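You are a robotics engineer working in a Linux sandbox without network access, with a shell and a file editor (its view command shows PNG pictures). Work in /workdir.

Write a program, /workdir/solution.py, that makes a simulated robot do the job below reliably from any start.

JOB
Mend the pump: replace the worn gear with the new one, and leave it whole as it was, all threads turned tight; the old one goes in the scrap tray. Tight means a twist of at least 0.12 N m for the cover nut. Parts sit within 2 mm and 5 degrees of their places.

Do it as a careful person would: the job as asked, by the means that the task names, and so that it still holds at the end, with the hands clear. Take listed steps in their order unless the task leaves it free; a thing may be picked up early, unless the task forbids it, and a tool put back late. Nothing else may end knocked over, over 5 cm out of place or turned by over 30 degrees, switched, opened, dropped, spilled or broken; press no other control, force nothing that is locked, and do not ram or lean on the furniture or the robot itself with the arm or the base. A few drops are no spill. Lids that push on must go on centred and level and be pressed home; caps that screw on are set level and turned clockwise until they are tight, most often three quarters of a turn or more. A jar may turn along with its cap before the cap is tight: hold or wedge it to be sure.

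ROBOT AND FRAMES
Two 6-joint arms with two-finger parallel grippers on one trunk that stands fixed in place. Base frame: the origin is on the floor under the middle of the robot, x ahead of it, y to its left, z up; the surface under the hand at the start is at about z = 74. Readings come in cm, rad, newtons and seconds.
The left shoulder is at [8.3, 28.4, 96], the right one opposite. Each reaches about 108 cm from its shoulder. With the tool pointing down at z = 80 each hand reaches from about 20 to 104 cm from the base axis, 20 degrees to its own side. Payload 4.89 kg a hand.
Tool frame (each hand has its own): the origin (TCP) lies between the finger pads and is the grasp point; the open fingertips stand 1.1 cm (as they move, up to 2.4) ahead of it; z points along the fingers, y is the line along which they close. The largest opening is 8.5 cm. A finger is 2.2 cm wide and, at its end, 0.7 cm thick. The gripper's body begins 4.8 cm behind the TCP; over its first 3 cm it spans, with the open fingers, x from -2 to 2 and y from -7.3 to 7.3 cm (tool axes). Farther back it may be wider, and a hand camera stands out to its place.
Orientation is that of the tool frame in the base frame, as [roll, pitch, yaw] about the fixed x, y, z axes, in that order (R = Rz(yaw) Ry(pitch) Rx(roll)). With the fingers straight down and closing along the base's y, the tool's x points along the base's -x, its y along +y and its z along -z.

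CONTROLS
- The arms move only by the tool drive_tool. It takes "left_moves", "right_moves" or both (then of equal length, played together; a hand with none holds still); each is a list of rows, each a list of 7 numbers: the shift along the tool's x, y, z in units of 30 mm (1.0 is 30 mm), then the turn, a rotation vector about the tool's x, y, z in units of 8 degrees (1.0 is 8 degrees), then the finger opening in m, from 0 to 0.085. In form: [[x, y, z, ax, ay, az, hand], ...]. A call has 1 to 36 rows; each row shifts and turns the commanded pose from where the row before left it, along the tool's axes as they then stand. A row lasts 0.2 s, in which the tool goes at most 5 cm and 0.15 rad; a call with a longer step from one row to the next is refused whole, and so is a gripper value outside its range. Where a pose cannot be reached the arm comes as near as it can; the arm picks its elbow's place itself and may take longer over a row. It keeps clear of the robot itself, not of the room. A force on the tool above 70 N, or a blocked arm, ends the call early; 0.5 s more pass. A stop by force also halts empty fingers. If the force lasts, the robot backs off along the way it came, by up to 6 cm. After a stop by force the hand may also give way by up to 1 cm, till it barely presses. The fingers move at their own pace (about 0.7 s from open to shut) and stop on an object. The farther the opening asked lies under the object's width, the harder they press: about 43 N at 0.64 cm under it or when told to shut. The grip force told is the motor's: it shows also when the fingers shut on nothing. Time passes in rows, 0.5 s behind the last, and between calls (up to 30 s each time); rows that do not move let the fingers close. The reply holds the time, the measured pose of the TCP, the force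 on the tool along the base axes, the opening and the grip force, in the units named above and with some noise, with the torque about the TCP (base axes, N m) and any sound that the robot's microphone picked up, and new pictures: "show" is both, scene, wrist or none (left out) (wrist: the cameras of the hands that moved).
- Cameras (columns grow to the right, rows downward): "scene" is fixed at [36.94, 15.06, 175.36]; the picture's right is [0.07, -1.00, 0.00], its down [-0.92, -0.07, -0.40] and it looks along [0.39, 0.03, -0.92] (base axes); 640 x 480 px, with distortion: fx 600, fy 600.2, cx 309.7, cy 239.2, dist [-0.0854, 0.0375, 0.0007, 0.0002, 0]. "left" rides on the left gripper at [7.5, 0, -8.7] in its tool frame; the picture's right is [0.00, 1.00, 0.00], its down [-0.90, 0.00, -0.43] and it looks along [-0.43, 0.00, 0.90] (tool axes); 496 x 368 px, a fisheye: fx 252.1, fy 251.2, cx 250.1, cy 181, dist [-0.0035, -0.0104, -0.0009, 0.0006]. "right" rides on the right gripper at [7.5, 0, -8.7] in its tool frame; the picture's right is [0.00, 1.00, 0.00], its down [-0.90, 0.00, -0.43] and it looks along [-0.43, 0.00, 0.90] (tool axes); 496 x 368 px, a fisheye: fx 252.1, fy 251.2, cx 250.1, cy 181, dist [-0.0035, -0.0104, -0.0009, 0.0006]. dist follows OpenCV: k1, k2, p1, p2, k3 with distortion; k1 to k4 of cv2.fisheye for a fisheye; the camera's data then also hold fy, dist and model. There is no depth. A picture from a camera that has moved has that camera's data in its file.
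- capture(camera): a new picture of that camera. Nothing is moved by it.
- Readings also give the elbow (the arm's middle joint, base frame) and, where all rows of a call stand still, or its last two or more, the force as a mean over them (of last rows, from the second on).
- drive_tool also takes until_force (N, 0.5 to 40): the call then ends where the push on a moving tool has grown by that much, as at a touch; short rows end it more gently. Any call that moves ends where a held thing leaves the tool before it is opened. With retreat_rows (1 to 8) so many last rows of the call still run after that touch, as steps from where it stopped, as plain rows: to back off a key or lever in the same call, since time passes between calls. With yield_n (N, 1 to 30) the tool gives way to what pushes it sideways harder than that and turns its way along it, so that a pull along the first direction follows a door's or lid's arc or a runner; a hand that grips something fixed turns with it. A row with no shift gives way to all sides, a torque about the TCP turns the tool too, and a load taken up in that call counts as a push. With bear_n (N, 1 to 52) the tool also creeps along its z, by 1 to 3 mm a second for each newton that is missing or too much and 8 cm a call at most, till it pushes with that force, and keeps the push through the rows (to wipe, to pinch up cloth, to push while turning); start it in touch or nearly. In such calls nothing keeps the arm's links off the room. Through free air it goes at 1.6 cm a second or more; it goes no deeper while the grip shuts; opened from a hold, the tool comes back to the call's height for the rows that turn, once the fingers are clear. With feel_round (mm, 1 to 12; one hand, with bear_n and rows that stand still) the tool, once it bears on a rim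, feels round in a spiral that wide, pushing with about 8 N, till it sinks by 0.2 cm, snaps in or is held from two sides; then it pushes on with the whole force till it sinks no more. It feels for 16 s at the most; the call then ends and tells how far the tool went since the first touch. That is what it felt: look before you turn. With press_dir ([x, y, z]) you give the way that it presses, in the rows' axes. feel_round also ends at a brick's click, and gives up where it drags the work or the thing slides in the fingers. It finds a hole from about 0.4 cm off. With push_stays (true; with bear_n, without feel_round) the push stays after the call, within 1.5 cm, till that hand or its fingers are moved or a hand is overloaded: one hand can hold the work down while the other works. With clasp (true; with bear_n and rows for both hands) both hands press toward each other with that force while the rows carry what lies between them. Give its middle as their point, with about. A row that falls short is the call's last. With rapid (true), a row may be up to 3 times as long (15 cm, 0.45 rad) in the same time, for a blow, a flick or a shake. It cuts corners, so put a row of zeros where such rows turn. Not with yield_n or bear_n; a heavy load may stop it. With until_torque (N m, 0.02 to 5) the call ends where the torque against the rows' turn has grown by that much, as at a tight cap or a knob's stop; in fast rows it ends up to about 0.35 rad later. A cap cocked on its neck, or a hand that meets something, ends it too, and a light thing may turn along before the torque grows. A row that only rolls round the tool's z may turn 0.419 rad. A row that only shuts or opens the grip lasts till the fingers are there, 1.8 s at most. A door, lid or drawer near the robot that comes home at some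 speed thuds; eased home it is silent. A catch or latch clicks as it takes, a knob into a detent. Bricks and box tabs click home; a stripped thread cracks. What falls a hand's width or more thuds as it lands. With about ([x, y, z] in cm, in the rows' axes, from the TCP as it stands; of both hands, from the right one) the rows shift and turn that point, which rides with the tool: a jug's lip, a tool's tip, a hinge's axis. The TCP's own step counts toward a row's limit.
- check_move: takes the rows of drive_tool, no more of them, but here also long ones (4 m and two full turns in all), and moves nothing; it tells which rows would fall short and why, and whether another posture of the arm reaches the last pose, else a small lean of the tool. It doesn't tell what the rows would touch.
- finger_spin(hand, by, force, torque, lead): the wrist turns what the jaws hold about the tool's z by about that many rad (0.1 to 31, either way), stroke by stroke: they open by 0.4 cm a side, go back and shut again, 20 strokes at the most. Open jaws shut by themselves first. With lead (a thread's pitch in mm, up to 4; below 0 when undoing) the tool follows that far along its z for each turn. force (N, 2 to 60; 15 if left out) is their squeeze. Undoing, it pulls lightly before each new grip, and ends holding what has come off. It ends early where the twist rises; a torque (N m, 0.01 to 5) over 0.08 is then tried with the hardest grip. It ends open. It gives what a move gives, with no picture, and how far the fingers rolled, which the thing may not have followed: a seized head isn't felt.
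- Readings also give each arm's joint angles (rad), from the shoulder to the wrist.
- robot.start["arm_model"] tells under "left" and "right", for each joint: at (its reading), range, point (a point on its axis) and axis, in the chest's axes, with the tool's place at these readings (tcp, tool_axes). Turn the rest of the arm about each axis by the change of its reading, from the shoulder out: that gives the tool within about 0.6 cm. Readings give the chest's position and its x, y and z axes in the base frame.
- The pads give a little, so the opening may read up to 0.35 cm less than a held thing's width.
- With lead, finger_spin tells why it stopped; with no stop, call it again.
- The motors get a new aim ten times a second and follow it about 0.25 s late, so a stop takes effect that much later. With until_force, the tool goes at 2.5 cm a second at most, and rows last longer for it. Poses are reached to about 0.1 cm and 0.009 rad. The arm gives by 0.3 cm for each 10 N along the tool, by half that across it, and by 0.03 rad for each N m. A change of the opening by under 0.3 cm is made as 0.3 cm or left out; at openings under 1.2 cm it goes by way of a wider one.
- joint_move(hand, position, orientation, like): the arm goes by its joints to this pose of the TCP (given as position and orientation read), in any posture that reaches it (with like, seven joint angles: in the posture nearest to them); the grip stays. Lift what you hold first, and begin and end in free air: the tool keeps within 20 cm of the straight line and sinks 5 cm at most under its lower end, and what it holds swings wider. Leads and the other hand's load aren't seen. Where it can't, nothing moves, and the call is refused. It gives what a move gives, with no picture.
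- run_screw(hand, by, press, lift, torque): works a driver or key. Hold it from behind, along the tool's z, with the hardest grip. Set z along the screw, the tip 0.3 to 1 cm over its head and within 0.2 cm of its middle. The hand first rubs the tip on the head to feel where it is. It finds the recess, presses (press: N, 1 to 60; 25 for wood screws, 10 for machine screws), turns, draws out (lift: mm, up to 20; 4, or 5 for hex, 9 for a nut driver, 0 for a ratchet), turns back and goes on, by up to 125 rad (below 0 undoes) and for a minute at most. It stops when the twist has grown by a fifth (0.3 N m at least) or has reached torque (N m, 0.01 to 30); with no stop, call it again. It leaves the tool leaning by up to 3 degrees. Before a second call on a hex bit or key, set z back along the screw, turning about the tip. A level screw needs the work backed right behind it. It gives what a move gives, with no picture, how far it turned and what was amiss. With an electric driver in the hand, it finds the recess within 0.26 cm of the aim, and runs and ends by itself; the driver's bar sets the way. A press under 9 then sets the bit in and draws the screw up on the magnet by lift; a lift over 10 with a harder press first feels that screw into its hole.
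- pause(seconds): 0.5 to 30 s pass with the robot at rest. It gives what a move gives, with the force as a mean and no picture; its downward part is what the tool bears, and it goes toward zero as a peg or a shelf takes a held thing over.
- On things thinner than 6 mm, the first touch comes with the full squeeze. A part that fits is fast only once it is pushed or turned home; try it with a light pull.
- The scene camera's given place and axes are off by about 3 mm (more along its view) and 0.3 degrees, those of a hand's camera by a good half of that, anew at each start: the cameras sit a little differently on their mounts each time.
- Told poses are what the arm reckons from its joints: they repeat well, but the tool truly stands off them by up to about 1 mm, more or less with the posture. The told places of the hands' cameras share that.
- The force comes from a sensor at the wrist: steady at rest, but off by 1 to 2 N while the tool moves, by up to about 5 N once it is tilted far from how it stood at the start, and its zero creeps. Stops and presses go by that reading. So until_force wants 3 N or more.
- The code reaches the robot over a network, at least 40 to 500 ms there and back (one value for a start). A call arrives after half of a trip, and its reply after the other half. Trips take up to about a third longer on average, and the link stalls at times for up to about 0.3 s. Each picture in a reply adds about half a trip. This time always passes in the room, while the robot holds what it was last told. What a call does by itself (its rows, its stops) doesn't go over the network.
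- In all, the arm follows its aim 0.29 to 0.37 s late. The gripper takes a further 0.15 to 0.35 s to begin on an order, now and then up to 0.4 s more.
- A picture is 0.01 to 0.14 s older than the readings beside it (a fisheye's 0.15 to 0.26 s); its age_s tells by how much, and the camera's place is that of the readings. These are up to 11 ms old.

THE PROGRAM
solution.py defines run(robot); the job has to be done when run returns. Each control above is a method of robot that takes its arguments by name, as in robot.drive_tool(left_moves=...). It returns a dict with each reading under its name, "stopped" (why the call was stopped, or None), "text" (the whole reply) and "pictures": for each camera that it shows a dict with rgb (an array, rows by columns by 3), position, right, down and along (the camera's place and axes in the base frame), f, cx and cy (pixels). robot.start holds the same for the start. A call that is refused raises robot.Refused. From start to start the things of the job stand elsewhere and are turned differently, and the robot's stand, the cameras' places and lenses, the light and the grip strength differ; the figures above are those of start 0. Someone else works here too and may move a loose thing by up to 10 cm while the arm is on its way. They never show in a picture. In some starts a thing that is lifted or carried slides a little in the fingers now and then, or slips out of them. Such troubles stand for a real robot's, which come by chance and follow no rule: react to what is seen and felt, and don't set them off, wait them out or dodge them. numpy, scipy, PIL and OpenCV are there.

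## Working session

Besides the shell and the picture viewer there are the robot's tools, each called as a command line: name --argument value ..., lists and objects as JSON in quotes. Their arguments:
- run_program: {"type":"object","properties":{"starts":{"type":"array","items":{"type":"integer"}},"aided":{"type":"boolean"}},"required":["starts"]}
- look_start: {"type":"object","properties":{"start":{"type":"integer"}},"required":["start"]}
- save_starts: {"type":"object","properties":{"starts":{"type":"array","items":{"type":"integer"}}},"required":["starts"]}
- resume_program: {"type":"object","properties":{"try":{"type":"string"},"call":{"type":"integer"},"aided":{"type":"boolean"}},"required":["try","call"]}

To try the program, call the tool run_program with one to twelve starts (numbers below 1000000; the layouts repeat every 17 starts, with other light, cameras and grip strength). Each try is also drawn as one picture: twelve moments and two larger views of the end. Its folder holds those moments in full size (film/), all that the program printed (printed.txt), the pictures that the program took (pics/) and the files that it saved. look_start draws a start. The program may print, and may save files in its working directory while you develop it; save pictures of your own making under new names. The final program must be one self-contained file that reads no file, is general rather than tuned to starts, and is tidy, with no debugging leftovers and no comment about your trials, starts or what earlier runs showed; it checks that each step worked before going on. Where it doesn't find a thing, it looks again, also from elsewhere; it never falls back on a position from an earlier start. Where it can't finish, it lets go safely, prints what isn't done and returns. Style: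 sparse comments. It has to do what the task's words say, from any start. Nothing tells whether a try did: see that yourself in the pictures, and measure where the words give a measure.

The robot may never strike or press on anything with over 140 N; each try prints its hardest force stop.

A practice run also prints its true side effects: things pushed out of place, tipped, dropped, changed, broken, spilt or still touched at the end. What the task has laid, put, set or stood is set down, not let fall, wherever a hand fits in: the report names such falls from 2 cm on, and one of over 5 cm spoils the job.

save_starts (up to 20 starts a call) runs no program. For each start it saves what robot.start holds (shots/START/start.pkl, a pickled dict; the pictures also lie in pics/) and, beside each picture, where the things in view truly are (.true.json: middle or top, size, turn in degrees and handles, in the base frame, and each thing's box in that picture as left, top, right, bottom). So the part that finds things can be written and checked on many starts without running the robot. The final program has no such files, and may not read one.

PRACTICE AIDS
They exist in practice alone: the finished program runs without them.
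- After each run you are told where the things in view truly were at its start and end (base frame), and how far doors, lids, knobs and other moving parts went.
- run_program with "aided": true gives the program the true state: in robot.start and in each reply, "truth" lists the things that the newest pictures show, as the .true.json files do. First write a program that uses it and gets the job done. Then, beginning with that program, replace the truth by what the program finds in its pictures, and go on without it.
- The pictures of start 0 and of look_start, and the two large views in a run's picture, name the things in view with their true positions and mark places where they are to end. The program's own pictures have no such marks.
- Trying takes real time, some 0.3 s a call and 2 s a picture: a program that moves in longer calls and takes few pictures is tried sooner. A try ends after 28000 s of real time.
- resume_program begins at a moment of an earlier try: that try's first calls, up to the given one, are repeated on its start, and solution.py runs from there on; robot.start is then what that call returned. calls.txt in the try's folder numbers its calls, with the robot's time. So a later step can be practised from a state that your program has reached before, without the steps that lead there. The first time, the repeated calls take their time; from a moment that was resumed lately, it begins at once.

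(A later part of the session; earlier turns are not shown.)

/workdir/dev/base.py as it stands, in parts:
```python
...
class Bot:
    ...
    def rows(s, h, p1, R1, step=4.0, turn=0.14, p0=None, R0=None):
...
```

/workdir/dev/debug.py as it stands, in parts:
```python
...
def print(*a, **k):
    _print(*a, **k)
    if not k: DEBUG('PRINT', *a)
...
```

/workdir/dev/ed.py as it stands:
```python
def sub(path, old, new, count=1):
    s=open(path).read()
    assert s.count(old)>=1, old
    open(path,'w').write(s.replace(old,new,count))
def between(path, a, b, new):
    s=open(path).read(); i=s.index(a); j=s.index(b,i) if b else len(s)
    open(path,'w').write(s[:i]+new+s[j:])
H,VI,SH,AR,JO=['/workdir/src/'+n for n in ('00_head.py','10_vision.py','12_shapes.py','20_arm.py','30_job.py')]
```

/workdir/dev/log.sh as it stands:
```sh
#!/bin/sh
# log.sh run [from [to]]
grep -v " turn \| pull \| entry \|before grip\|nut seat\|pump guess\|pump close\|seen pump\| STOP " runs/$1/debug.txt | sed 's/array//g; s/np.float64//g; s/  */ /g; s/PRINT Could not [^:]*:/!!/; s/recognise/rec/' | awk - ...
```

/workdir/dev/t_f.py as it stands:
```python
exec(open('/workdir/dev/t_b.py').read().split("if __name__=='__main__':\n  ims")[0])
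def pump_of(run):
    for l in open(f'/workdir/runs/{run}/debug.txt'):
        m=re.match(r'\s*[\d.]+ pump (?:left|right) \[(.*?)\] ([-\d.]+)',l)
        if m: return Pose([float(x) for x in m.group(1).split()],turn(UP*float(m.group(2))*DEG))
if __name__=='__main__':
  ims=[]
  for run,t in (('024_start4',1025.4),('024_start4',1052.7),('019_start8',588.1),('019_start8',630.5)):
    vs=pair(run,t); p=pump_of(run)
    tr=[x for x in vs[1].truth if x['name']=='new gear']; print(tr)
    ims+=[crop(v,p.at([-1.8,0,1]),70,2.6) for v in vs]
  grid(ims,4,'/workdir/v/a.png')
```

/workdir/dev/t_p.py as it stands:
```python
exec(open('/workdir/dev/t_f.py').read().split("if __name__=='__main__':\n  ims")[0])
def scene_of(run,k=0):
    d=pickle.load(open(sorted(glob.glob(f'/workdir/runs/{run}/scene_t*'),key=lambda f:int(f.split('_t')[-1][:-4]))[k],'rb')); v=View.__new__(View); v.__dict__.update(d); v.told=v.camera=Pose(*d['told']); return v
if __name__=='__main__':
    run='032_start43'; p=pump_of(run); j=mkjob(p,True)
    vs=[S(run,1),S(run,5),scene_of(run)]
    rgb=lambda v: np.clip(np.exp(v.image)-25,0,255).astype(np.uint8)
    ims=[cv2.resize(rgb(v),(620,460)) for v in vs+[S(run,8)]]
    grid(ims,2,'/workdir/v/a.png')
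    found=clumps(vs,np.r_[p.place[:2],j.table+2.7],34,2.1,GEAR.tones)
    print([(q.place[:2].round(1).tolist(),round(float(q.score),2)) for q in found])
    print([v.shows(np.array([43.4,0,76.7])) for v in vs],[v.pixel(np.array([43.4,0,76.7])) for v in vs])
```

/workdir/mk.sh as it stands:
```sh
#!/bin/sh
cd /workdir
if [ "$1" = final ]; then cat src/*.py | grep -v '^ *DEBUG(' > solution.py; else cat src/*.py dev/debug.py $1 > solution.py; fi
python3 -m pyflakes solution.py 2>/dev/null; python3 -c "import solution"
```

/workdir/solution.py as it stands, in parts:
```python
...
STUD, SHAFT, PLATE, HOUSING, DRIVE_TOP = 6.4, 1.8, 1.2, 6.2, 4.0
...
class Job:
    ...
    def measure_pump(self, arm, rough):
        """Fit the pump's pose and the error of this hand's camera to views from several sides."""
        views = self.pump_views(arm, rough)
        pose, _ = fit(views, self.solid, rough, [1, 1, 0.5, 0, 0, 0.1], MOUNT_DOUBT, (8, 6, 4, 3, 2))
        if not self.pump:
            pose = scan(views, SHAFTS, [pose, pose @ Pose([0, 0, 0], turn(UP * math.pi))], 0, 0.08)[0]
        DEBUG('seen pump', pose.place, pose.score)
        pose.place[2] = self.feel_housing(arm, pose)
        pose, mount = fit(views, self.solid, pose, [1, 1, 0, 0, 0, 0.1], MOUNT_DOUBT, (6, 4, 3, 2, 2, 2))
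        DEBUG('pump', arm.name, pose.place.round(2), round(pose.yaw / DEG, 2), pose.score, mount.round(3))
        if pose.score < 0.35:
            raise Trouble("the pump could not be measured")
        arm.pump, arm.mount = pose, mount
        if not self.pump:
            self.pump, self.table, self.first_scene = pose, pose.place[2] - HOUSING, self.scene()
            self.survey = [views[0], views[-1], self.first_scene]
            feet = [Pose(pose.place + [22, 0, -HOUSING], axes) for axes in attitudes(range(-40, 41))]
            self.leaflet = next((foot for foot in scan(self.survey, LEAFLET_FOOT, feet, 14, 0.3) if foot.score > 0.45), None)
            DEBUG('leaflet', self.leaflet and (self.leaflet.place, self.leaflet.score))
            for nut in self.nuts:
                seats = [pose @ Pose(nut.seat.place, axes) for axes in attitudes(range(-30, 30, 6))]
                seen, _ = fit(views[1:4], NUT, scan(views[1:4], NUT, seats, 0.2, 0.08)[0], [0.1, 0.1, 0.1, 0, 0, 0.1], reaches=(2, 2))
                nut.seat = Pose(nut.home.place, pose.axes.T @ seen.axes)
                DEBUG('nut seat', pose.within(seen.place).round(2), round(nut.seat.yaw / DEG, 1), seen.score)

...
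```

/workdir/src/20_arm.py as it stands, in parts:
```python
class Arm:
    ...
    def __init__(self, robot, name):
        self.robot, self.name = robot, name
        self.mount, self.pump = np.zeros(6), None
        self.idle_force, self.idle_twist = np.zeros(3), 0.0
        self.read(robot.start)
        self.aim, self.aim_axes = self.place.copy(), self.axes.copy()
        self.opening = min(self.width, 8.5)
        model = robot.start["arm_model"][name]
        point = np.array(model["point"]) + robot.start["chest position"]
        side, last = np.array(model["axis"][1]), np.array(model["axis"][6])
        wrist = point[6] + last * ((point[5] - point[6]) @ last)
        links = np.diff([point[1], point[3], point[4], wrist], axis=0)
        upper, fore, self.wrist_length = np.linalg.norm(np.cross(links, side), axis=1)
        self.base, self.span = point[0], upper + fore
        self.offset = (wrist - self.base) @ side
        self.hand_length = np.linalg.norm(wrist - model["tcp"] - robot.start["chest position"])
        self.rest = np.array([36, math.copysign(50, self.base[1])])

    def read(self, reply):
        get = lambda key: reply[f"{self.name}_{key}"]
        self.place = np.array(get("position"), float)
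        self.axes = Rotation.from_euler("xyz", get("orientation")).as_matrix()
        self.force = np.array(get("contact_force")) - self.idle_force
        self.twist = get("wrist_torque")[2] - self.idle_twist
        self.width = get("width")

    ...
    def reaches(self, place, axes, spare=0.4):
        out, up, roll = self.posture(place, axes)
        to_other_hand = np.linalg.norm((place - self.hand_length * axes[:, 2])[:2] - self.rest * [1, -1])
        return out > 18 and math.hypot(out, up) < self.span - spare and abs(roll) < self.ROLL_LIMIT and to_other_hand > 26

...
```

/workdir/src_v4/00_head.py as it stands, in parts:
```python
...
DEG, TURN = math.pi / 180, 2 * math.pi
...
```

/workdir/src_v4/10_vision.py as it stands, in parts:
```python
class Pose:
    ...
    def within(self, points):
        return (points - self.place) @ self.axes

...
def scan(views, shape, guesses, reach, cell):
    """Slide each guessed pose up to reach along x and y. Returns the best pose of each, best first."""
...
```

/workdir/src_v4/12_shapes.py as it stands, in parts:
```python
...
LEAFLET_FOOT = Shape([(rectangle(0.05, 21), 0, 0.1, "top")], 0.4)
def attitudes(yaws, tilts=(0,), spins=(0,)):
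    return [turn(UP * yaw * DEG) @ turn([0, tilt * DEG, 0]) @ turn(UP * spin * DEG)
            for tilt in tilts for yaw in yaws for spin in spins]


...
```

run_program --starts '[51,52,54,56,60,61,63,65,67]'

```text
start 51: the program ran to its end; ended at 613 s after 276 calls; force stops 0; side effects: none; picture: runs/035_start51/film.png
truly, at the start (base frame, cm): long drive gear middle [73.5, 26.8, 80.1], turned -90.0 degrees; new gear middle [83.6, 19.8, 77.1], turned -50.0 degrees; pump cover middle [73.5, 25.0, 81.2], turned -90.0 degrees; cover nut middle [73.5, 31.4, 81.7], turned -90.0 degrees; cover nut middle [73.5, 18.6, 81.7], turned -90.0 degrees; worn gear middle [73.5, 23.2, 79.1], turned -72.0 degrees; scrap tray top [73.5, -8.5, 74.4], turned -90.0 degrees; steel parts tray middle [74.0, 51.5, 74.7], turned -90.0 degrees; scrap tray middle [73.5, -8.5, 75.5], turned -90.0 degrees; wooden gear block middle [73.5, 6.0, 75.1], turned -90.0 degrees
truly, at the end (base frame, cm): long drive gear middle [73.5, 26.8, 80.1], turned -91.0 degrees; new gear middle [73.5, 23.2, 79.1], turned -143.0 degrees; pump cover middle [73.6, 25.0, 81.2], turned -90.0 degrees; cover nut middle [73.5, 31.4, 81.7], turned 15.0 degrees; cover nut middle [73.5, 18.6, 81.7], turned 138.0 degrees; worn gear middle [73.4, -8.5, 77.5], turned -36.0 degrees; scrap tray top [73.5, -8.5, 74.4], turned -90.0 degrees; lid middle [39.1, -83.9, 88.1], turned 177.0 degrees; lid middle [25.3, -84.0, 88.1], turned 180.0 degrees
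Could not take off the cover yet: the cover slipped out of the fingers.
The pump is mended.

start 52: the program ran to its end; ended at 612 s after 265 calls; force stops 0; side effects: none; picture: runs/035_start52/film.png
truly, at the start (base frame, cm): long drive gear middle [68.5, 31.8, 80.1], turned -90.0 degrees; new gear middle [80.9, 22.2, 77.1], turned 35.0 degrees; pump cover middle [68.5, 30.0, 81.2], turned -90.0 degrees; cover nut middle [68.5, 36.4, 81.7], turned -90.0 degrees; cover nut middle [68.5, 23.6, 81.7], turned -90.0 degrees; worn gear middle [68.5, 28.2, 79.1], turned -72.0 degrees; scrap tray top [68.5, -3.5, 74.4], turned -90.0 degrees; steel parts tray middle [69.0, 56.5, 74.7], turned -90.0 degrees; scrap tray middle [68.5, -3.5, 75.5], turned -90.0 degrees; wooden gear block middle [68.5, 11.0, 75.1], turned -90.0 degrees
truly, at the end (base frame, cm): long drive gear middle [68.5, 31.8, 80.1], turned -90.0 degrees; new gear middle [68.5, 28.2, 79.1], turned -36.0 degrees; pump cover middle [68.6, 30.0, 81.2], turned -90.0 degrees; cover nut middle [68.5, 36.4, 81.7], turned 79.0 degrees; cover nut middle [68.5, 23.6, 81.7], turned 137.0 degrees; worn gear middle [68.5, -3.6, 77.5], turned -107.0 degrees; scrap tray top [68.5, -3.5, 74.4], turned -90.0 degrees; lid middle [34.1, -78.9, 88.1], turned 177.0 degrees; lid middle [20.3, -79.0, 88.1], turned 180.0 degrees; motor oil bottle middle [34.1, -78.9, 77.7], turned 177.0 degrees
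The pump is mended.

start 54: the program ran to its end; ended at 716 s after 265 calls; force stops 0; side effects: none; picture: runs/035_start54/film.png
truly, at the start (base frame, cm): long drive gear middle [58.5, 21.8, 80.1], turned -90.0 degrees; new gear middle [43.5, 18.0, 77.1], turned 42.0 degrees; pump cover middle [58.5, 20.0, 81.2], turned -90.0 degrees; cover nut middle [58.5, 26.4, 81.7], turned -90.0 degrees; cover nut middle [58.5, 13.6, 81.7], turned -90.0 degrees; worn gear middle [58.5, 18.2, 79.1], turned -72.0 degrees; scrap tray top [58.5, -13.5, 74.4], turned -90.0 degrees; scrap tray middle [58.5, -13.5, 75.5], turned -90.0 degrees; wooden gear block middle [58.5, 1.0, 75.1], turned -90.0 degrees; steel parts tray middle [59.0, 46.5, 74.7], turned -90.0 degrees
truly, at the end (base frame, cm): long drive gear middle [58.5, 21.8, 80.1], turned -90.0 degrees; new gear middle [58.5, 18.2, 79.1], turned -37.0 degrees; pump cover middle [58.5, 20.0, 81.2], turned -90.0 degrees; cover nut middle [58.5, 26.4, 81.7], turned 79.0 degrees; cover nut middle [58.5, 13.6, 81.7], turned -163.0 degrees; worn gear middle [58.6, -13.4, 77.5], turned -36.0 degrees; scrap tray top [58.5, -13.5, 74.4], turned -90.0 degrees; steel parts tray middle [59.0, 46.5, 74.7], turned -90.0 degrees
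The pump is mended.

start 56: the program ran to its end; ended at 749 s after 302 calls; force stops 0; side effects: none; picture: runs/035_start56/film.png
truly, at the start (base frame, cm): long drive gear middle [58.5, 21.8, 80.1], turned -90.0 degrees; new gear middle [45.4, 11.6, 76.2], turned 40.0 degrees; pump cover middle [58.5, 20.0, 81.2], turned -90.0 degrees; cover nut middle [58.5, 26.4, 81.7], turned -90.0 degrees; cover nut middle [58.5, 13.6, 81.7], turned -90.0 degrees; worn gear middle [58.5, 18.2, 79.1], turned -72.0 degrees; scrap tray top [58.5, -13.5, 74.4], turned -90.0 degrees; scrap tray middle [58.5, -13.5, 75.5], turned -90.0 degrees; wooden gear block middle [49.7, 1.6, 75.1], turned -83.0 degrees; steel parts tray middle [59.0, 46.5, 74.7], turned -90.0 degrees; leaflet middle [81.9, 26.7, 87.3], turned -84.0 degrees
truly, at the end (base frame, cm): long drive gear middle [58.5, 21.8, 80.1], turned -90.0 degrees; new gear middle [58.5, 18.2, 79.1], turned -144.0 degrees; pump cover middle [58.5, 20.0, 81.2], turned -90.0 degrees; cover nut middle [58.5, 26.4, 81.7], turned 78.0 degrees; cover nut middle [58.5, 13.6, 81.7], turned 16.0 degrees; worn gear middle [58.6, -13.7, 77.5], turned -108.0 degrees; scrap tray top [58.5, -13.5, 74.4], turned -90.0 degrees; steel parts tray middle [59.0, 46.5, 74.7], turned -90.0 degrees
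Could not fit the cover yet: the cover has moved.
The pump is mended.

start 60: the program ran to its end; ended at 735 s after 289 calls; force stops 0; side effects: none; picture: runs/035_start60/film.png
truly, at the start (base frame, cm): long drive gear middle [58.5, 21.8, 80.1], turned -90.0 degrees; new gear middle [43.4, 0.0, 77.1], turned -119.0 degrees; pump cover middle [58.5, 20.0, 81.2], turned -90.0 degrees; cover nut middle [58.5, 26.4, 81.7], turned -90.0 degrees; cover nut middle [58.5, 13.6, 81.7], turned -90.0 degrees; worn gear middle [58.5, 18.2, 79.1], turned -72.0 degrees; scrap tray top [58.5, -13.5, 74.4], turned -90.0 degrees; steel parts tray middle [59.0, 46.5, 74.7], turned -90.0 degrees; scrap tray middle [58.5, -13.5, 75.5], turned -90.0 degrees; wooden gear block middle [58.5, 1.0, 75.1], turned -90.0 degrees; leaflet middle [85.2, 27.0, 87.3], turned -98.0 degrees
truly, at the end (base frame, cm): long drive gear middle [58.5, 21.8, 80.1], turned -90.0 degrees; new gear middle [58.5, 18.2, 79.1], turned 144.0 degrees; pump cover middle [58.6, 20.0, 81.2], turned -90.0 degrees; cover nut middle [58.5, 26.4, 81.7], turned 138.0 degrees; cover nut middle [58.5, 13.6, 81.7], turned 138.0 degrees; worn gear middle [58.8, -13.6, 77.5], turned -107.0 degrees; scrap tray top [58.5, -13.5, 74.4], turned -90.0 degrees; steel parts tray middle [59.0, 46.5, 74.7], turned -90.0 degrees
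Could not fit the cover yet: the cover slipped out of the fingers.
The pump is mended.

start 61: the program ran to its end; ended at 579 s after 267 calls; force stops 0; side effects: none; picture: runs/035_start61/film.png
truly, at the start (base frame, cm): long drive gear middle [73.5, 26.8, 80.1], turned -90.0 degrees; new gear middle [60.2, 22.9, 77.1], turned -169.0 degrees; pump cover middle [73.5, 25.0, 81.2], turned -90.0 degrees; cover nut middle [73.5, 31.4, 81.7], turned -90.0 degrees; cover nut middle [73.5, 18.6, 81.7], turned -90.0 degrees; worn gear middle [73.5, 23.2, 79.1], turned -72.0 degrees; scrap tray top [73.5, -8.5, 74.4], turned -90.0 degrees; scrap tray middle [73.5, -8.5, 75.5], turned -90.0 degrees; wooden gear block middle [73.5, 6.0, 75.1], turned -90.0 degrees
truly, at the end (base frame, cm): long drive gear middle [73.5, 26.8, 80.1], turned -90.0 degrees; new gear middle [73.5, 23.2, 79.1], turned 108.0 degrees; pump cover middle [73.5, 25.0, 81.2], turned -90.0 degrees; cover nut middle [73.5, 31.4, 81.7], turned 15.0 degrees; cover nut middle [73.5, 18.6, 81.7], turned -165.0 degrees; worn gear middle [73.6, -8.6, 77.5], turned -108.0 degrees; scrap tray top [73.5, -8.5, 74.4], turned -90.0 degrees; lid middle [39.1, -83.9, 88.1], turned 177.0 degrees; lid middle [25.3, -84.0, 88.1], turned 180.0 degrees
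The pump is mended.

start 63: the program ran to its end; ended at 619 s after 264 calls; force stops 0; side effects: none; picture: runs/035_start63/film.png
truly, at the start (base frame, cm): long drive gear middle [78.5, 21.8, 80.1], turned -90.0 degrees; new gear middle [68.2, 9.5, 77.1], turned -43.0 degrees; pump cover middle [78.5, 20.0, 81.2], turned -90.0 degrees; cover nut middle [78.5, 26.4, 81.7], turned -90.0 degrees; cover nut middle [78.5, 13.6, 81.7], turned -90.0 degrees; worn gear middle [78.5, 18.2, 79.1], turned -72.0 degrees; scrap tray top [78.5, -13.5, 74.4], turned -90.0 degrees; steel parts tray middle [79.0, 46.5, 74.7], turned -90.0 degrees; scrap tray middle [78.5, -13.5, 75.5], turned -90.0 degrees; wooden gear block middle [78.5, 1.0, 75.1], turned -90.0 degrees
truly, at the end (base frame, cm): long drive gear middle [78.5, 21.8, 80.1], turned -90.0 degrees; new gear middle [78.5, 18.2, 79.1], turned -108.0 degrees; pump cover middle [78.6, 20.0, 81.2], turned -90.0 degrees; cover nut middle [78.5, 26.4, 81.7], turned 79.0 degrees; cover nut middle [78.5, 13.6, 81.7], turned 16.0 degrees; worn gear middle [77.6, -13.0, 77.5], turned -107.0 degrees; scrap tray top [78.5, -13.5, 74.4], turned -90.0 degrees; lid middle [30.3, -89.0, 88.1], turned 180.0 degrees; lid middle [44.1, -88.9, 88.1], turned 177.0 degrees
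The pump is mended.

start 65: the program ran to its end; ended at 660 s after 263 calls; force stops 0; side effects: none; picture: runs/035_start65/film.png
truly, at the start (base frame, cm): long drive gear middle [63.5, 26.8, 80.1], turned -90.0 degrees; new gear middle [74.3, 21.7, 77.1], turned -73.0 degrees; pump cover middle [63.5, 25.0, 81.2], turned -90.0 degrees; cover nut middle [63.5, 31.4, 81.7], turned -90.0 degrees; cover nut middle [63.5, 18.6, 81.7], turned -90.0 degrees; worn gear middle [63.5, 23.2, 79.1], turned -72.0 degrees; scrap tray top [63.5, -8.5, 74.4], turned -90.0 degrees; steel parts tray middle [64.0, 51.5, 74.7], turned -90.0 degrees; scrap tray middle [63.5, -8.5, 75.5], turned -90.0 degrees; wooden gear block middle [63.5, 6.0, 75.1], turned -90.0 degrees
truly, at the end (base frame, cm): long drive gear middle [63.5, 26.8, 80.1], turned -90.0 degrees; new gear middle [63.5, 23.2, 79.1], turned -145.0 degrees; pump cover middle [63.5, 24.9, 81.2], turned -90.0 degrees; cover nut middle [63.5, 31.4, 81.7], turned 80.0 degrees; cover nut middle [63.5, 18.6, 81.7], turned 139.0 degrees; worn gear middle [63.6, -8.5, 77.5], turned -107.0 degrees; scrap tray top [63.5, -8.5, 74.4], turned -90.0 degrees; lid middle [29.1, -83.9, 88.1], turned 177.0 degrees; steel parts tray middle [64.0, 51.5, 74.7], turned -90.0 degrees; lid middle [15.3, -84.0, 88.1], turned 180.0 degrees
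The pump is mended.

start 67: the program ran to its end; ended at 987 s after 395 calls; force stops 0; side effects: none; picture: runs/035_start67/film.png
truly, at the start (base frame, cm): long drive gear middle [83.5, 1.8, 80.1], turned -90.0 degrees; new gear middle [95.2, 13.8, 76.2], turned -29.0 degrees; pump cover middle [83.5, 0.0, 81.2], turned -90.0 degrees; cover nut middle [83.5, 6.4, 81.7], turned -90.0 degrees; cover nut middle [83.5, -6.4, 81.7], turned -90.0 degrees; worn gear middle [83.5, -1.8, 79.1], turned -72.0 degrees; scrap tray top [83.5, -33.5, 74.4], turned -90.0 degrees; steel parts tray middle [84.0, 26.5, 74.7], turned -90.0 degrees
truly, at the end (base frame, cm): long drive gear middle [83.5, 1.8, 80.1], turned -90.0 degrees; new gear middle [83.5, -1.8, 79.1], turned -36.0 degrees; pump cover middle [83.6, 0.0, 81.2], turned -90.0 degrees; cover nut middle [83.5, 6.4, 81.7], turned 75.0 degrees; cover nut middle [83.5, -6.4, 81.7], turned 78.0 degrees; worn gear middle [83.5, -33.5, 77.5], turned -108.0 degrees; scrap tray top [83.5, -33.5, 74.4], turned -90.0 degrees
Could not fit the new gear yet: the new gear slipped out of the fingers.
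Could not fit the new gear yet: the new gear slipped out of the fingers.
The pump is mended.
```

```bash
cd /workdir; ls runs/035_start52/film | tail -3; dev/log.sh 035_start67 330 760 | cut -c1-130; dev/log.sh 035_start63 260 320 | cut -c1-130
```

```text
09_398s.png
10_498s.png
11_612s.png
 330.0 tray [ 83.51 -33.5 ]
 338.2 gripped worn gear 1.39 [ 0.01 -0.08 -0.03] [ 0.3 -0.2 0.8] lean 0 pitch 0
 345.6 red 0.8982118294360385
 352.9 set down True [ 0.06 -0.01 0. ]
 362.2 rec worn gear [((0.45), ([ 83.54, -33.44, 77.08]), 0, 0.4)]
 366.3 tray [ 83.51 -33.5 ]
 366.3 STEP fit the new gear
 373.5 drive 0.0 0.6930520534515381 [ 1.79 -0. -1.5 ]
 388.4 rec new gear [((0.44), ([94.97, 13.58, 76.61]), 123, -171.1)]
 403.3 gripped new gear 4.27 [-0.03 0.11 0.08] [ 0.9 -0.4 2.9] lean 7 pitch 130
 405.1 lay new gear 90 [62.51 19.1 73.98] 15 40 0.5
 408.8 SLIP new gear [62.48 19.22 86.99] [19.06 21.09 6.81]
 408.8 !! the new gear slipped out of the fingers.
 411.6 STEP fit the new gear
 417.3 drive 0.3 0.7207790613174438 [ 1.79 -0. -1.5 ]
 423.6 rec new gear [((0.22), ([67.4 , 24.16, 76.13]), 90, 120.1)]
 438.8 changes [(([60.8, -4. ]), 106.6), (([68.6, 24.8]), 53.7), (([68.1, 6.4]), 9.1), (([ 69.8, -12.8]), 9.1), (([ 83.5, -35. ]),
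 446.8 rec new gear [((0.09), ([63.47, 1.76, 76.54]), 123, -69.7)]
 462.8 rec new gear [((0.42), ([68.58, 26.7 , 76.5 ]), 127, -25.2)]
 480.8 gripped new gear 4.15 [0.04 0.05 0.02] [ 0.1 -0.3 0.6] lean 32 pitch 95
 482.6 lay new gear 43 [58.01 16.1 73.98] 90 52 0.6
 492.5 set down True [ 0.06 0.03 -0.1 ]
 502.9 rec new gear [((0.47), ([58.56, 16.25, 76.45]), 43, -36.6)]
 519.3 gripped new gear 4.27 [0.06 0.03 0.04] [0.8 0.1 0.3] lean 2 pitch 45
 521.1 lay new gear 43 [58.56 16.25 73.98] 0 2 1.2
 521.1 lay new gear 0 [ 58.01 -24.4 73.98] -15 45 1.0
 530.0 set down True [0.09 0.02 0.41]
 539.5 rec new gear [((0.55), ([ 58.13, -24.3 , 76.77]), 0, 13.6)]
 548.3 gripped new gear 1.39 [ 0.04 0.02 -0. ] [ 0.9 -1.1 0.5] lean 0 pitch 0
 551.8 SLIP new gear [ 58.11 -24.34 88.01] [-24.52 25.33 7.82]
 551.8 !! the new gear slipped out of the fingers.
 554.6 STEP fit the new gear
 560.9 drive 0.3 0.7089795470237732 [ 1.78 0.01 -1.5 ]
 567.6 rec new gear [((0.49), ([ 58.18, -29.46, 76.1 ]), 90, 0.1)]
 590.1 gripped new gear 1.39 [ 0.04 -0.01 0.06] [-0.5 -0.4 0.6] lean 0 pitch 90
 591.9 lay new gear 43 [ 58.18 -29.46 73.98] 0 47 3.6
 597.6 set down True [ 0.07 -0.1 -0.1 ]
 607.8 rec new gear [((0.44), ([ 58.1 , -29.56, 76.41]), 43, -72.7)]
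 625.6 gripped new gear 4.27 [-0.03 0.04 -0.05] [ 0.6 -0.3 0.7] lean 2 pitch 45
 627.4 lay new gear 0 [ 58.1 -29.56 73.98] 0 45 0.9
 632.8 set down True [0.02 0.09 0.07]
 642.5 rec new gear [((0.53), ([ 58.17, -29.4 , 76.72]), 0, 30.0)]
 658.7 gripped new gear 1.39 [ 0.09 -0.04 -0.02] [ 0.8 -1.6 -0.3] lean 0 pitch 0
 675.0 insert new gear True [-0.04 0.02 -0.1 ] [ 0.8 -0.7 -2.9]
 683.8 on seat new gear 0.7 [0.04 0.01 0.02] 17.8
 683.8 STEP fit the cover
 689.9 rec cover [((0.91), ([61.1 , -3.42, 74.01]), 0, 89.8)]
 700.2 gripped cover 2.69 [-0.06 0.07 -0.03] [ 1.1 -0.6 -0.1] lean 0 pitch 0
 715.6 insert cover True [ 0.03 0.01 -0.11] [ 0.9 -0.8 -2.1]
 724.5 on seat cover 0.81 [-0.02 -0.05 0.02] 0.1
 724.5 STEP tighten the first nut
 730.1 rec cover nut [((0.62), ([68.48, 7.04, 74.54]), 0, 54.8)]
 738.4 gripped cover nut 1.68 [-0.03 0.03 -0.08] [ 0.3 -1. 0. ] lean 0 pitch 0
 750.1 nut on stud True [-0.02 -0.01 0. ]
 262.7 set down True [0.04 0.07 0. ]
 265.8 STEP put the worn gear in the scrap tray
 271.8 tray [ 78.23 -13.62]
 279.0 gripped worn gear 1.4 [-0. 0.04 0.02] [ 1. -0.3 0.1] lean 0 pitch 0
 286.0 red 0.900629811056683
 292.9 set down True [0.02 0.03 0.01]
 301.0 rec worn gear [((0.49), ([ 77.65, -13.03, 77.19]), 0, 0.3)]
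 304.8 tray [ 78.53 -13.62]
 304.8 STEP fit the new gear
 310.7 drive -0.0 0.6387084722518921 [ 1.8 0. -1.5]
 315.3 rec new gear [((0.53), ([68.19, 9.54, 76.85]), 0, 28.8)]
```

run_program --starts '[53,58,55]'

```text
start 53: the program ran to its end; ended at 613 s after 267 calls; force stops 0; side effects: none; picture: runs/036_start53/film.png
truly, at the start (base frame, cm): long drive gear middle [73.5, -13.2, 80.1], turned -90.0 degrees; new gear middle [81.0, -14.7, 77.1], turned 57.0 degrees; pump cover middle [73.5, -15.0, 81.2], turned -90.0 degrees; cover nut middle [73.5, -8.6, 81.7], turned -90.0 degrees; cover nut middle [73.5, -21.4, 81.7], turned -90.0 degrees; worn gear middle [73.5, -16.8, 79.1], turned -72.0 degrees; scrap tray top [73.5, -48.5, 74.4], turned -90.0 degrees; steel parts tray middle [74.0, 11.5, 74.7], turned -90.0 degrees; wooden gear block middle [73.5, -34.0, 75.1], turned -90.0 degrees; scrap tray middle [73.5, -48.5, 75.5], turned -90.0 degrees
truly, at the end (base frame, cm): long drive gear middle [73.5, -13.2, 80.1], turned -90.0 degrees; new gear middle [73.5, -16.8, 79.1], turned 144.0 degrees; pump cover middle [73.5, -15.0, 81.2], turned -90.0 degrees; cover nut middle [73.5, -8.6, 81.7], turned 77.0 degrees; cover nut middle [73.5, -21.4, 81.7], turned 73.0 degrees; worn gear middle [73.7, -48.5, 77.5], turned -107.0 degrees; scrap tray top [73.5, -48.5, 74.4], turned -90.0 degrees
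The pump is mended.

start 58: the program ran to its end; ended at 600 s after 268 calls; force stops 0; side effects: none; picture: runs/036_start58/film.png
truly, at the start (base frame, cm): long drive gear middle [78.5, -18.2, 80.1], turned -90.0 degrees; new gear middle [89.8, -11.4, 77.1], turned 52.0 degrees; pump cover middle [78.5, -20.0, 81.2], turned -90.0 degrees; cover nut middle [78.5, -13.6, 81.7], turned -90.0 degrees; cover nut middle [78.5, -26.4, 81.7], turned -90.0 degrees; worn gear middle [78.5, -21.8, 79.1], turned -72.0 degrees; scrap tray top [78.5, -53.5, 74.4], turned -90.0 degrees; wooden gear block middle [78.5, -39.0, 75.1], turned -90.0 degrees; scrap tray middle [78.5, -53.5, 75.5], turned -90.0 degrees; steel parts tray middle [79.0, 6.5, 74.7], turned -90.0 degrees
truly, at the end (base frame, cm): long drive gear middle [78.5, -18.2, 80.1], turned -90.0 degrees; new gear middle [78.5, -21.8, 79.1], turned 143.0 degrees; pump cover middle [78.5, -20.0, 81.2], turned -90.0 degrees; cover nut middle [78.5, -13.6, 81.7], turned 15.0 degrees; cover nut middle [78.5, -26.4, 81.7], turned 78.0 degrees; worn gear middle [78.4, -53.4, 77.5], turned -107.0 degrees; scrap tray top [78.5, -53.5, 74.4], turned -90.0 degrees
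The pump is mended.

start 55: the program ran to its end; ended at 687 s after 336 calls; force stops 0; side effects: none; picture: runs/036_start55/film.png
truly, at the start (base frame, cm): long drive gear middle [88.5, -8.2, 80.1], turned -90.0 degrees; new gear middle [75.7, -10.3, 77.1], turned 150.0 degrees; pump cover middle [88.5, -10.0, 81.2], turned -90.0 degrees; cover nut middle [88.5, -3.6, 81.7], turned -90.0 degrees; cover nut middle [88.5, -16.4, 81.7], turned -90.0 degrees; worn gear middle [88.5, -11.8, 79.1], turned -72.0 degrees; scrap tray top [88.5, -43.5, 74.4], turned -90.0 degrees; wooden gear block middle [88.5, -29.0, 75.1], turned -90.0 degrees
truly, at the end (base frame, cm): long drive gear middle [88.5, -8.2, 80.1], turned -90.0 degrees; new gear middle [88.5, -11.8, 79.1], turned -70.0 degrees; pump cover middle [88.6, -10.0, 81.2], turned -90.0 degrees; cover nut middle [88.5, -3.6, 81.7], turned -44.0 degrees; cover nut middle [88.5, -16.4, 81.7], turned 77.0 degrees; worn gear middle [88.6, -43.9, 77.5], turned -106.0 degrees; scrap tray top [88.5, -43.5, 74.4], turned -90.0 degrees
Could not take off the first nut yet: the cover nut slipped out of the fingers.
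Could not fit the new gear yet: the new gear slipped out of the fingers.
Could not fit the new gear yet: the new gear slipped out of the fingers.
The pump is mended.
```

```bash
cd /workdir && python3 - <<'EOF'
import cv2,glob,numpy as np
ims=[]
for r in ('036_start58','036_start53','035_start52','035_start54'):
    im=cv2.imread(f'runs/{r}/film.png'); ims.append(cv2.resize(im[600:],None,fx=0.7,fy=0.7,interpolation=cv2.INTER_AREA))
cv2.imwrite('v/a.png',np.vstack([np.hstack(ims[:2]),np.hstack(ims[2:])]))
EOF
dev/log.sh 036_start55 | grep -v "turn\|STEP" | sed -n 20,60p | cut -c1-130
```

```text
 295.5 drive 0.3 0.6982383131980896 [ 1.82 -0.01 -1.5 ]
 299.2 rec new gear [((0.55), ([ 75.69, -10.37, 76.81]), 0, 6.3)]
 306.5 gripped new gear 1.4 [0.01 0.04 0.04] [0.1 0.6 1.1] lean 0 pitch 0
 309.5 SLIP new gear [ 75.67 -10.37 88.08] [-0.29 12.81 7.81]
 309.5 !! the new gear slipped out of the fingers.
 315.5 drive 0.6 0.5918691754341125 [ 1.73 -0. -1.5 ]
 319.3 rec new gear [((0.36), ([77.1 , -6.23, 76.14]), 90, 108.8)]
 339.6 gripped new gear 1.37 [ 0.03 -0.02 -0.07] [ 0.5 -0.3 0.7] lean 0 pitch 90
 341.0 lay new gear 43 [ 62.98 -19.58 74.08] 60 47 3.5
 343.0 SLIP new gear [74.68 -8.51 89.45] [ 1.56 13.8 9.17]
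 343.0 !! the new gear slipped out of the fingers.
 349.4 drive -0.0 0.6447700262069702 [ 1.8 0. -1.5]
 353.1 rec new gear [((0.49), ([72.25, -7.98, 76.17]), 90, -71.1)]
 363.2 gripped new gear 1.37 [-0.04 0.02 0.09] [-0. 0.5 1.1] lean 0 pitch 90
 364.7 lay new gear 43 [ 62.98 -19.58 74.08] -120 47 3.6
 373.7 set down True [-0.02 -0.02 -0.03]
 382.0 rec new gear [((0.57), ([ 63.06, -19.66, 76.46]), 43, 103.0)]
 395.1 gripped new gear 4.28 [ 0.04 -0.04 -0.08] [0.6 0.3 0.5] lean 2 pitch 45
 396.6 lay new gear 43 [ 63.06 -19.66 74.08] 0 2 1.1
 396.6 lay new gear 0 [ 67.48 -34.58 74.08] -120 45 0.9
 405.2 set down True [ 0.05 -0.08 0.1 ]
 412.9 rec new gear [((0.54), ([ 67.59, -34.74, 76.75]), 0, 14.2)]
 419.7 gripped new gear 1.4 [-0.01 0.02 -0.03] [ 0.3 -0.2 0.9] lean 0 pitch 0
 433.4 insert new gear True [0.03 0.08 0.25] [-0. 1.2 -2.1]
 440.3 on seat new gear 0.69 [ 0. -0.04 0.02] 19.9
 445.0 rec cover [((0.88), ([64.56, -1.44, 74.09]), 0, 89.9)]
 452.0 gripped cover 2.69 [ 0.05 0.01 -0.04] [-0.4 -0.3 1.1] lean 0 pitch 0
 465.7 insert cover True [0.08 0.08 0.04] [-0.2 0. -0.9]
 472.5 on seat cover 0.79 [-0.06 -0.1 0.05] 0.1
 476.4 rec cover nut [((0.66), ([76.42, 0.15, 74.68]), 0, 5.7)]
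 482.8 gripped cover nut 1.68 [-0.05 -0.04 -0.06] [0.5 0.1 0.7] lean 0 pitch 0
 493.0 nut on stud True [-0.01 0.09 0.18]
 578.7 rec cover nut [((0.66), ([ 73.54, -24.19, 74.7 ]), 0, 49.9)]
 585.1 gripped cover nut 1.68 [ 0.01 0.01 -0.02] [0. 0.3 0.8] lean 0 pitch 0
 594.8 nut on stud True [0.06 0.01 0.22]
 679.4 rec worn gear [((0.46), ([ 88.6 , -43.97, 77.28]), 0, 2.5)]
 682.6 tray [ 88.63 -43.68]
 686.8 PRINT The pump is mended.
```

View /workdir/v/a.png

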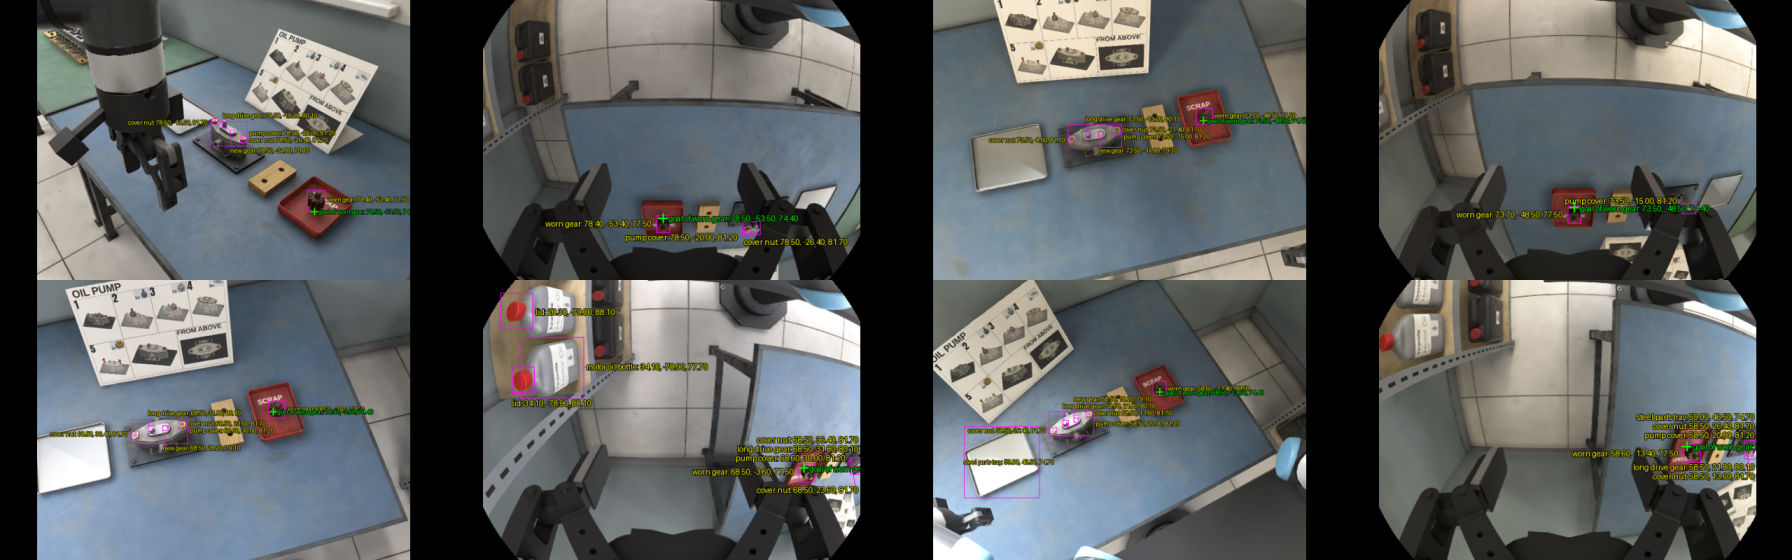

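```bash
cd /workdir && python3 - <<'EOF'
exec(open('/workdir/dev/ed.py').read())
sub(AR,"math.copysign(50, self.base[1])","math.copysign(47, self.base[1])")
sub(AR,"to_other_hand > 26","to_other_hand > 25")
import re,glob,numpy as np
fin=[];und=[];off=[]
for f in sorted(glob.glob('/workdir/runs/03[1256]*/debug.txt')):
    step=None;rows=[]
    for l in list(open(f))+['0 STEP end']:
        if ' STEP ' in l:
            if rows and 'tighten' in step: fin.append((rows[-1][1],max(r[1] for r in rows),rows[-1][0],min(r[1] for r in rows[-12:])))
            if rows and 'take off' in step: off.append(min(r[1] for r in rows))
            step=l; rows=[]
        m=re.match(r'\s*[\d.]+ turn (-?\d+) \[.*?\] \[.*?\] ([-\d.]+)',l)
        if m: rows.append((int(m.group(1)),float(m.group(2))))
fin=np.array(fin); print(len(fin)); print(np.sort(fin[:,0])); print(np.sort(fin[:,2]))
EOF
grep -il "crack" runs/03*/*.txt | head; grep -h "leaflet" runs/03[56]*/debug.txt | cut -c1-100
```

```text
50
[0.22 0.22 0.22 0.22 0.22 0.22 0.22 0.22 0.22 0.22 0.22 0.22 0.22 0.22
 0.23 0.23 0.23 0.23 0.23 0.23 0.23 0.23 0.23 0.23 0.24 0.24 0.24 0.24
 0.24 0.24 0.24 0.24 0.24 0.24 0.25 0.25 0.25 0.25 0.25 0.25 0.25 0.25
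 0.26 0.26 0.26 0.27 0.27 0.27 0.28 0.28]
[-96. -18. -17. -16. -16. -15. -15. -15. -15. -15. -15. -15. -15. -15.
 -15. -14. -14. -14. -14. -14. -14. -14. -14. -14. -14. -14. -14. -14.
 -14. -13. -13. -13. -13. -13. -13. -13. -13. -13. -13. -12. -12. -12.
 -12. -12. -12. -11. -11. -11. -11. -10.]
  33.0 leaflet (array([93.47, 38.36, 74.  ]), 0.6996960639953613)
  33.1 leaflet (array([88.77, 24.87, 74.05]), 0.6584179997444153)
  39.7 leaflet (array([81.4 , 26.97, 74.03]), 0.742026150226593)
  36.6 leaflet (array([72.37, 26.  , 74.06]), 0.9026679396629333)
  39.1 leaflet (array([76.01, 28.38, 74.05]), 0.5111026763916016)
  29.6 leaflet (array([92.23, 20.8 , 74.08]), 0.7907635569572449)
  33.0 leaflet (array([95.13, 20.28, 74.09]), 0.9172148704528809)
  35.6 leaflet (array([83.07, 16.6 , 74.03]), 0.7885706424713135)
  37.8 leaflet (array([99.51, -4.7 , 73.98]), 0.8340327143669128)
  35.5 leaflet (array([ 95.12, -15.  ,  74.08]), 0.8701027035713196)
  41.1 leaflet (array([109.58, -11.58,  74.08]), 0.8555596470832825)
  34.0 leaflet (array([103.12, -22.1 ,  74.06]), 0.7509601712226868)
```

```bash
cd /workdir && cat > dev/t_q.py <<'EOF'
exec(open('/workdir/dev/t_p.py').read().split("if __name__=='__main__':\n    run")[0])
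ims=[]
for run in sorted(r.split('/')[-1] for r in glob.glob('/workdir/runs/03[12356]*')):
    p=pump_of(run); vs=[S(run,1),S(run,5),scene_of(run)]; t0=time.time()
    c=p.place+[25,0,-6.2]
    r=scan(vs,LEAFLET_FOOT,[Pose(c,a) for a in attitudes(range(-40,41,1))],14,0.3)
    q=r[0]; f=[x for x in r if abs(q.within(x.place)[0])>2.5][:1]
    print(run,(q.place-p.place).round(1),round(q.yaw/DEG),round(q.score,2),[round(scan([v],LEAFLET_FOOT,[q],0.3,0.3)[0].score,2) for v in vs],[(round(x.score,2),round(x.yaw/DEG),(x.place-p.place).round(1)) for x in f])
EOF
python3 dev/t_q.py
```

```text
031_start34 [20.2 13.2 -6.2] -13 0.62 [0.63, 0.52, 0.66] [(0.37, -22, array([22.3, 11.1, -6.2]))]
031_start35 [20.5 -4.8 -6.2] -3 0.78 [0.7, 0.8, 0.91] [(0.34, -18, array([22.9, -8.4, -6.2]))]
031_start36 [21.7  0.9 -6.2] -7 0.85 [0.82, 0.85, 0.93] [(0.38, -21, array([24.7, -1.5, -6.2]))]
031_start37 [22.6  6.6 -6.2] 21 0.82 [0.79, 0.74, 0.95] [(0.37, -16, array([11.2, 13.8, -6.2]))]
031_start38 [21.1 -1.8 -6.2] 5 0.89 [0.86, 0.86, 0.92] [(0.42, -9, array([24.7, -3.3, -6.2]))]
031_start39 [13.9  5.4 -6.2] 6 0.88 [0.77, 0.94, 0.94] [(0.49, -4, array([16.9,  3.3, -6.2]))]
032_start40 [14.5  3.6 -6.2] 5 0.78 [0.73, 0.91, 0.9] [(0.46, -6, array([17.5,  0.6, -6.2]))]
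032_start41 [24.4 -1.5 -6.2] -6 0.87 [0.81, 0.93, 0.95] [(0.38, -21, array([28. , -3.3, -6.2]))]
032_start42 [24.7  0.9 -6.2] -15 0.93 [0.9, 0.96, 0.97] [(0.41, -29, array([28. ,  0. , -6.2]))]
032_start43 [16.9  8.4 -6.2] -7 0.67 [0.72, 0.64, 0.89] [(0.45, -18, array([19.9,  7.2, -6.2]))]
032_start45 [21.4  9.6 -6.2] 10 0.68 [0.69, 0.6, 0.85] [(0.42, -4, array([24.7,  5.7, -6.2]))]
032_start49 [20.2 -1.2 -6.2] -15 0.92 [0.93, 0.89, 0.94] [(0.44, -27, array([23.5, -2.7, -6.2]))]
032_start50 [15.4 -5.1 -6.2] -5 0.72 [0.71, 0.68, 0.79] [(0.43, -19, array([17.8, -7.8, -6.2]))]
033_start13 [21.4 -5.7 -6.2] -7 0.8 [0.67, 0.79, 0.92] [(0.34, -24, array([23.5, -9.3, -6.2]))]
033_start16 [16.  -4.2 -6.2] -3 0.75 [0.65, 0.73, 0.84] [(0.39, -16, array([18.7, -6.9, -6.2]))]
033_start5 [13.9  6.6 -6.2] 6 0.89 [0.75, 0.95, 0.93] [(0.5, -5, array([17.2,  5.7, -6.2]))]
033_start9 [17.5  8.7 -6.2] -8 0.75 [0.74, 0.63, 0.95] [(0.35, 9, array([18.7, -1.5, -6.2]))]
035_start51 [19.9 13.5 -6.2] -12 0.7 [0.64, 0.52, 0.95] [(0.44, -22, array([22.9, 12.3, -6.2]))]
035_start52 [20.2 -4.2 -6.2] -3 0.67 [0.7, 0.81, 0.86] [(0.32, -18, array([23.8, -6.6, -6.2]))]
035_start54 [23.2  6.6 -6.2] 21 0.77 [0.79, 0.73, 0.94] [(0.43, 8, array([27.7,  2.4, -6.2]))]
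035_start56 [13.9  5.7 -6.2] 6 0.9 [0.76, 0.96, 0.94] [(0.39, -13, array([16.6,  7.2, -6.2]))]
035_start60 [17.2  7.5 -6.2] -9 0.51 [0.74, 0.64, 0.16] [(0.3, 9, array([11.8, 10.8, -6.2]))]
035_start61 [18.7 -4.5 -6.2] 12 0.81 [0.71, 0.83, 0.87] [(0.39, -1, array([22.3, -5.4, -6.2]))]
035_start63 [16.3 -0.3 -6.2] -16 0.91 [0.94, 0.81, 0.92] [(0.4, -27, array([19.6, -0.9, -6.2]))]
035_start65 [19.6 -8.4 -6.2] 7 0.78 [0.62, 0.76, 0.92] [(0.28, -12, array([22.6, -9. , -6.2]))]
035_start67 [16.  -4.5 -6.2] -4 0.81 [0.76, 0.76, 0.9] [(0.42, -15, array([18.7, -8.1, -6.2]))]
036_start53 [21.7  0.3 -6.2] -7 0.86 [0.82, 0.87, 0.95] [(0.45, -21, array([25. , -0.9, -6.2]))]
036_start55 [21.1 -1.8 -6.2] 6 0.78 [0.86, 0.62, 0.93] [(0.33, -16, array([24.1, -4.2, -6.2]))]
036_start58 [24.7 -1.8 -6.2] -6 0.75 [0.81, 0.89, 0.4] [(0.33, -27, array([31. ,  1.2, -6.2]))]
```

```bash
cd /workdir && python3 - <<'EOF'
exec(open('/workdir/dev/ed.py').read())
sub(JO,"[22, 0, -HOUSING]","[25, 0, -HOUSING]")
sub(JO,"foot.score > 0.45","foot.score > 0.4")
EOF
./mk.sh final; wc solution.py; awk 'length>120{print FILENAME": "FNR": "length}' solution.py | wc -l; awk 'length>120' solution.py; python3 -m pyflakes solution.py; python3 -m pycodestyle --version; python3 -m black --version
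```

```text
 1495  9337 77777 solution.py
34
    return [Pose(points.mean(0), score=len(points) * 0.3 ** 2) for k in range(count) for points in [grid[patches == k + 1]]]
SHAFT_PRISMS = [(circle(0.7, SHAFT), -5, 3.9, ""), (circle(0.6, SHAFT), -5, DRIVE_TOP, "top"), (circle(0.73, -SHAFT), -5, 2, "top")]
    """A part with its home in the pump's frame. It counts as seen from the score sure on, as plain to see from plain on."""
        return scan(views, shape, [shape.resting(place, axes) for axes in (self.sort.askew if askew else self.sort.attitudes)], reach, cell)
                free = fit(views, shape, resting, [1, 1, 0.5, 0.15, 0.15, 0.2], reaches=(6, 4, 4, 3, 3, 2, 2)[0 if askew else 3:])[0]
        return out > 18 and math.hypot(out, up) < self.span - spare and abs(roll) < self.ROLL_LIMIT and to_other_hand > 25
        count = max(1, math.ceil(np.linalg.norm((place - start)[:2]) / 3.5), math.ceil(np.linalg.norm(lean1 - lean0) / 0.09))
            reached = np.argmin([np.linalg.norm(self.place - p) + 10 * np.linalg.norm(self.axes - a) for p, a, _ in poses])
        loose = [part for part in self.parts if part.pose and not part.fitted and not (self.held and part is self.held[0])]
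        """A hand that reaches place with ease, by choice one that has measured the pump; else the one that reaches best."""
                arm.move(np.append(arm.aim[:2], max(arm.aim[2], min(self.clear + 2.5, arm.ceiling(arm.aim, arm.aim_axes)))))
            _, arm.mount = fit(self.pump_views(arm, self.pump), self.solid, self.pump, [0.3, 0.3, 0, 0, 0, 0], MOUNT_DOUBT, (6, 4, 3, 2, 2))
            self.leaflet = next((foot for foot in scan(self.survey, LEAFLET_FOOT, feet, 14, 0.3) if foot.score > 0.4), None)
                seen, _ = fit(views[1:4], NUT, scan(views[1:4], NUT, seats, 0.2, 0.08)[0], [0.1, 0.1, 0.1, 0, 0, 0.1], reaches=(2, 2))
        poses = {other: self.pump @ other.seat if other.fitted else other.pose for other in self.parts if other is not part}
        return [other for other, pose in poses.items() if pose and np.linalg.norm(pose.place - place) < other.sort.radius]
                guesses = part.guesses(views, self.pump.at([end, side, 0]), self.table + level, part.sort.radius ** 0.5 / 10, reach=5.5)
                found += [pose for pose in guesses if self.unlikeliness(part, pose) < 1 and part.shows_colour(views, pose)][:1]
        for count, station in enumerate(last + [self.pump.place + [x, y, 0] for x, y in ((0, 0), (-18, 0), (-8, -30), (-8, 30))]):
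        guess = scan(views, face, [home @ Pose(UP * z, axes) for z in np.arange(0, 4, 0.3) for axes in spins], 0.25, 0.08)[0]
            for place in [place for place in places if all(np.linalg.norm((place - old)[:2]) > 1.5 for old in tried)][:3]:
                if part.sort.face and np.linalg.norm(self.pump.within(place)[:2] - part.home.place[:2]) < 4 and self.on_seat(part, views):
        """Find a part. Away from the pump, or after grips that missed, a weak sighting counts only if no better one turns up."""
                        or not arm.reaches(tool.place, tool.axes) or not arm.reaches(tool.place - 3 * along, tool.axes, 0.2)):
            raise Trouble(f"something is in the way at the {part.name}" if blocked else f"the fingers missed the {part.name}")
        if not tool or (tool @ held).tilt > origin.tilt - 20 * DEG or abs(arm.roll(tool.place, tool.axes) - arm.roll(arm.place, arm.axes)) > 2:
        cost = np.linalg.norm(spots - arm.place, axis=1) - 2 * np.minimum(rooms, wanted + 2) - 5 * np.minimum(rooms, wanted)
                tool.score = (min(table.room_at(top + (part.sort.radius + 4) * way), 4) + math.hypot(max(abs(x) - STUD, 0), y)
        return min((tool for tool in tools if abs(arm.roll(place, tool.axes)) < 163 * DEG), key=lambda tool: way * arm.roll(place, tool.axes))
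            arm.follow(poses + arm.rolling(arm.roll(arm.aim, tool.axes) - arm.roll(arm.aim, arm.aim_axes), 2.7, start=poses[-1]))
        tool = Pose(spot + UP * GEAR.resting(UP * 0, np.eye(3)).place[2] - pointing_down(0) @ self.held[1].place, pointing_down(0))
            tools = [tool for tool in tools if arm.reaches(tool.place, tool.axes) and abs(tool.axes[:, 1] @ self.pump.axes[:, 0]) < 0.35]
        for shift, twist in [(shift, 0) for shift in SEARCH] + [(shift, way * twist) for shift in SEARCH[:3] for way in (1, -1)]:
        guess = scan(views, GEAR_FACE, [drive @ Pose([0, 0, 0], axes) for axes in attitudes(range(0, 36, 3))], 0.1, 0.08)[0]
python3.13: No module named pyflakes
python3.13: No module named pycodestyle
python3.13: No module named black
```

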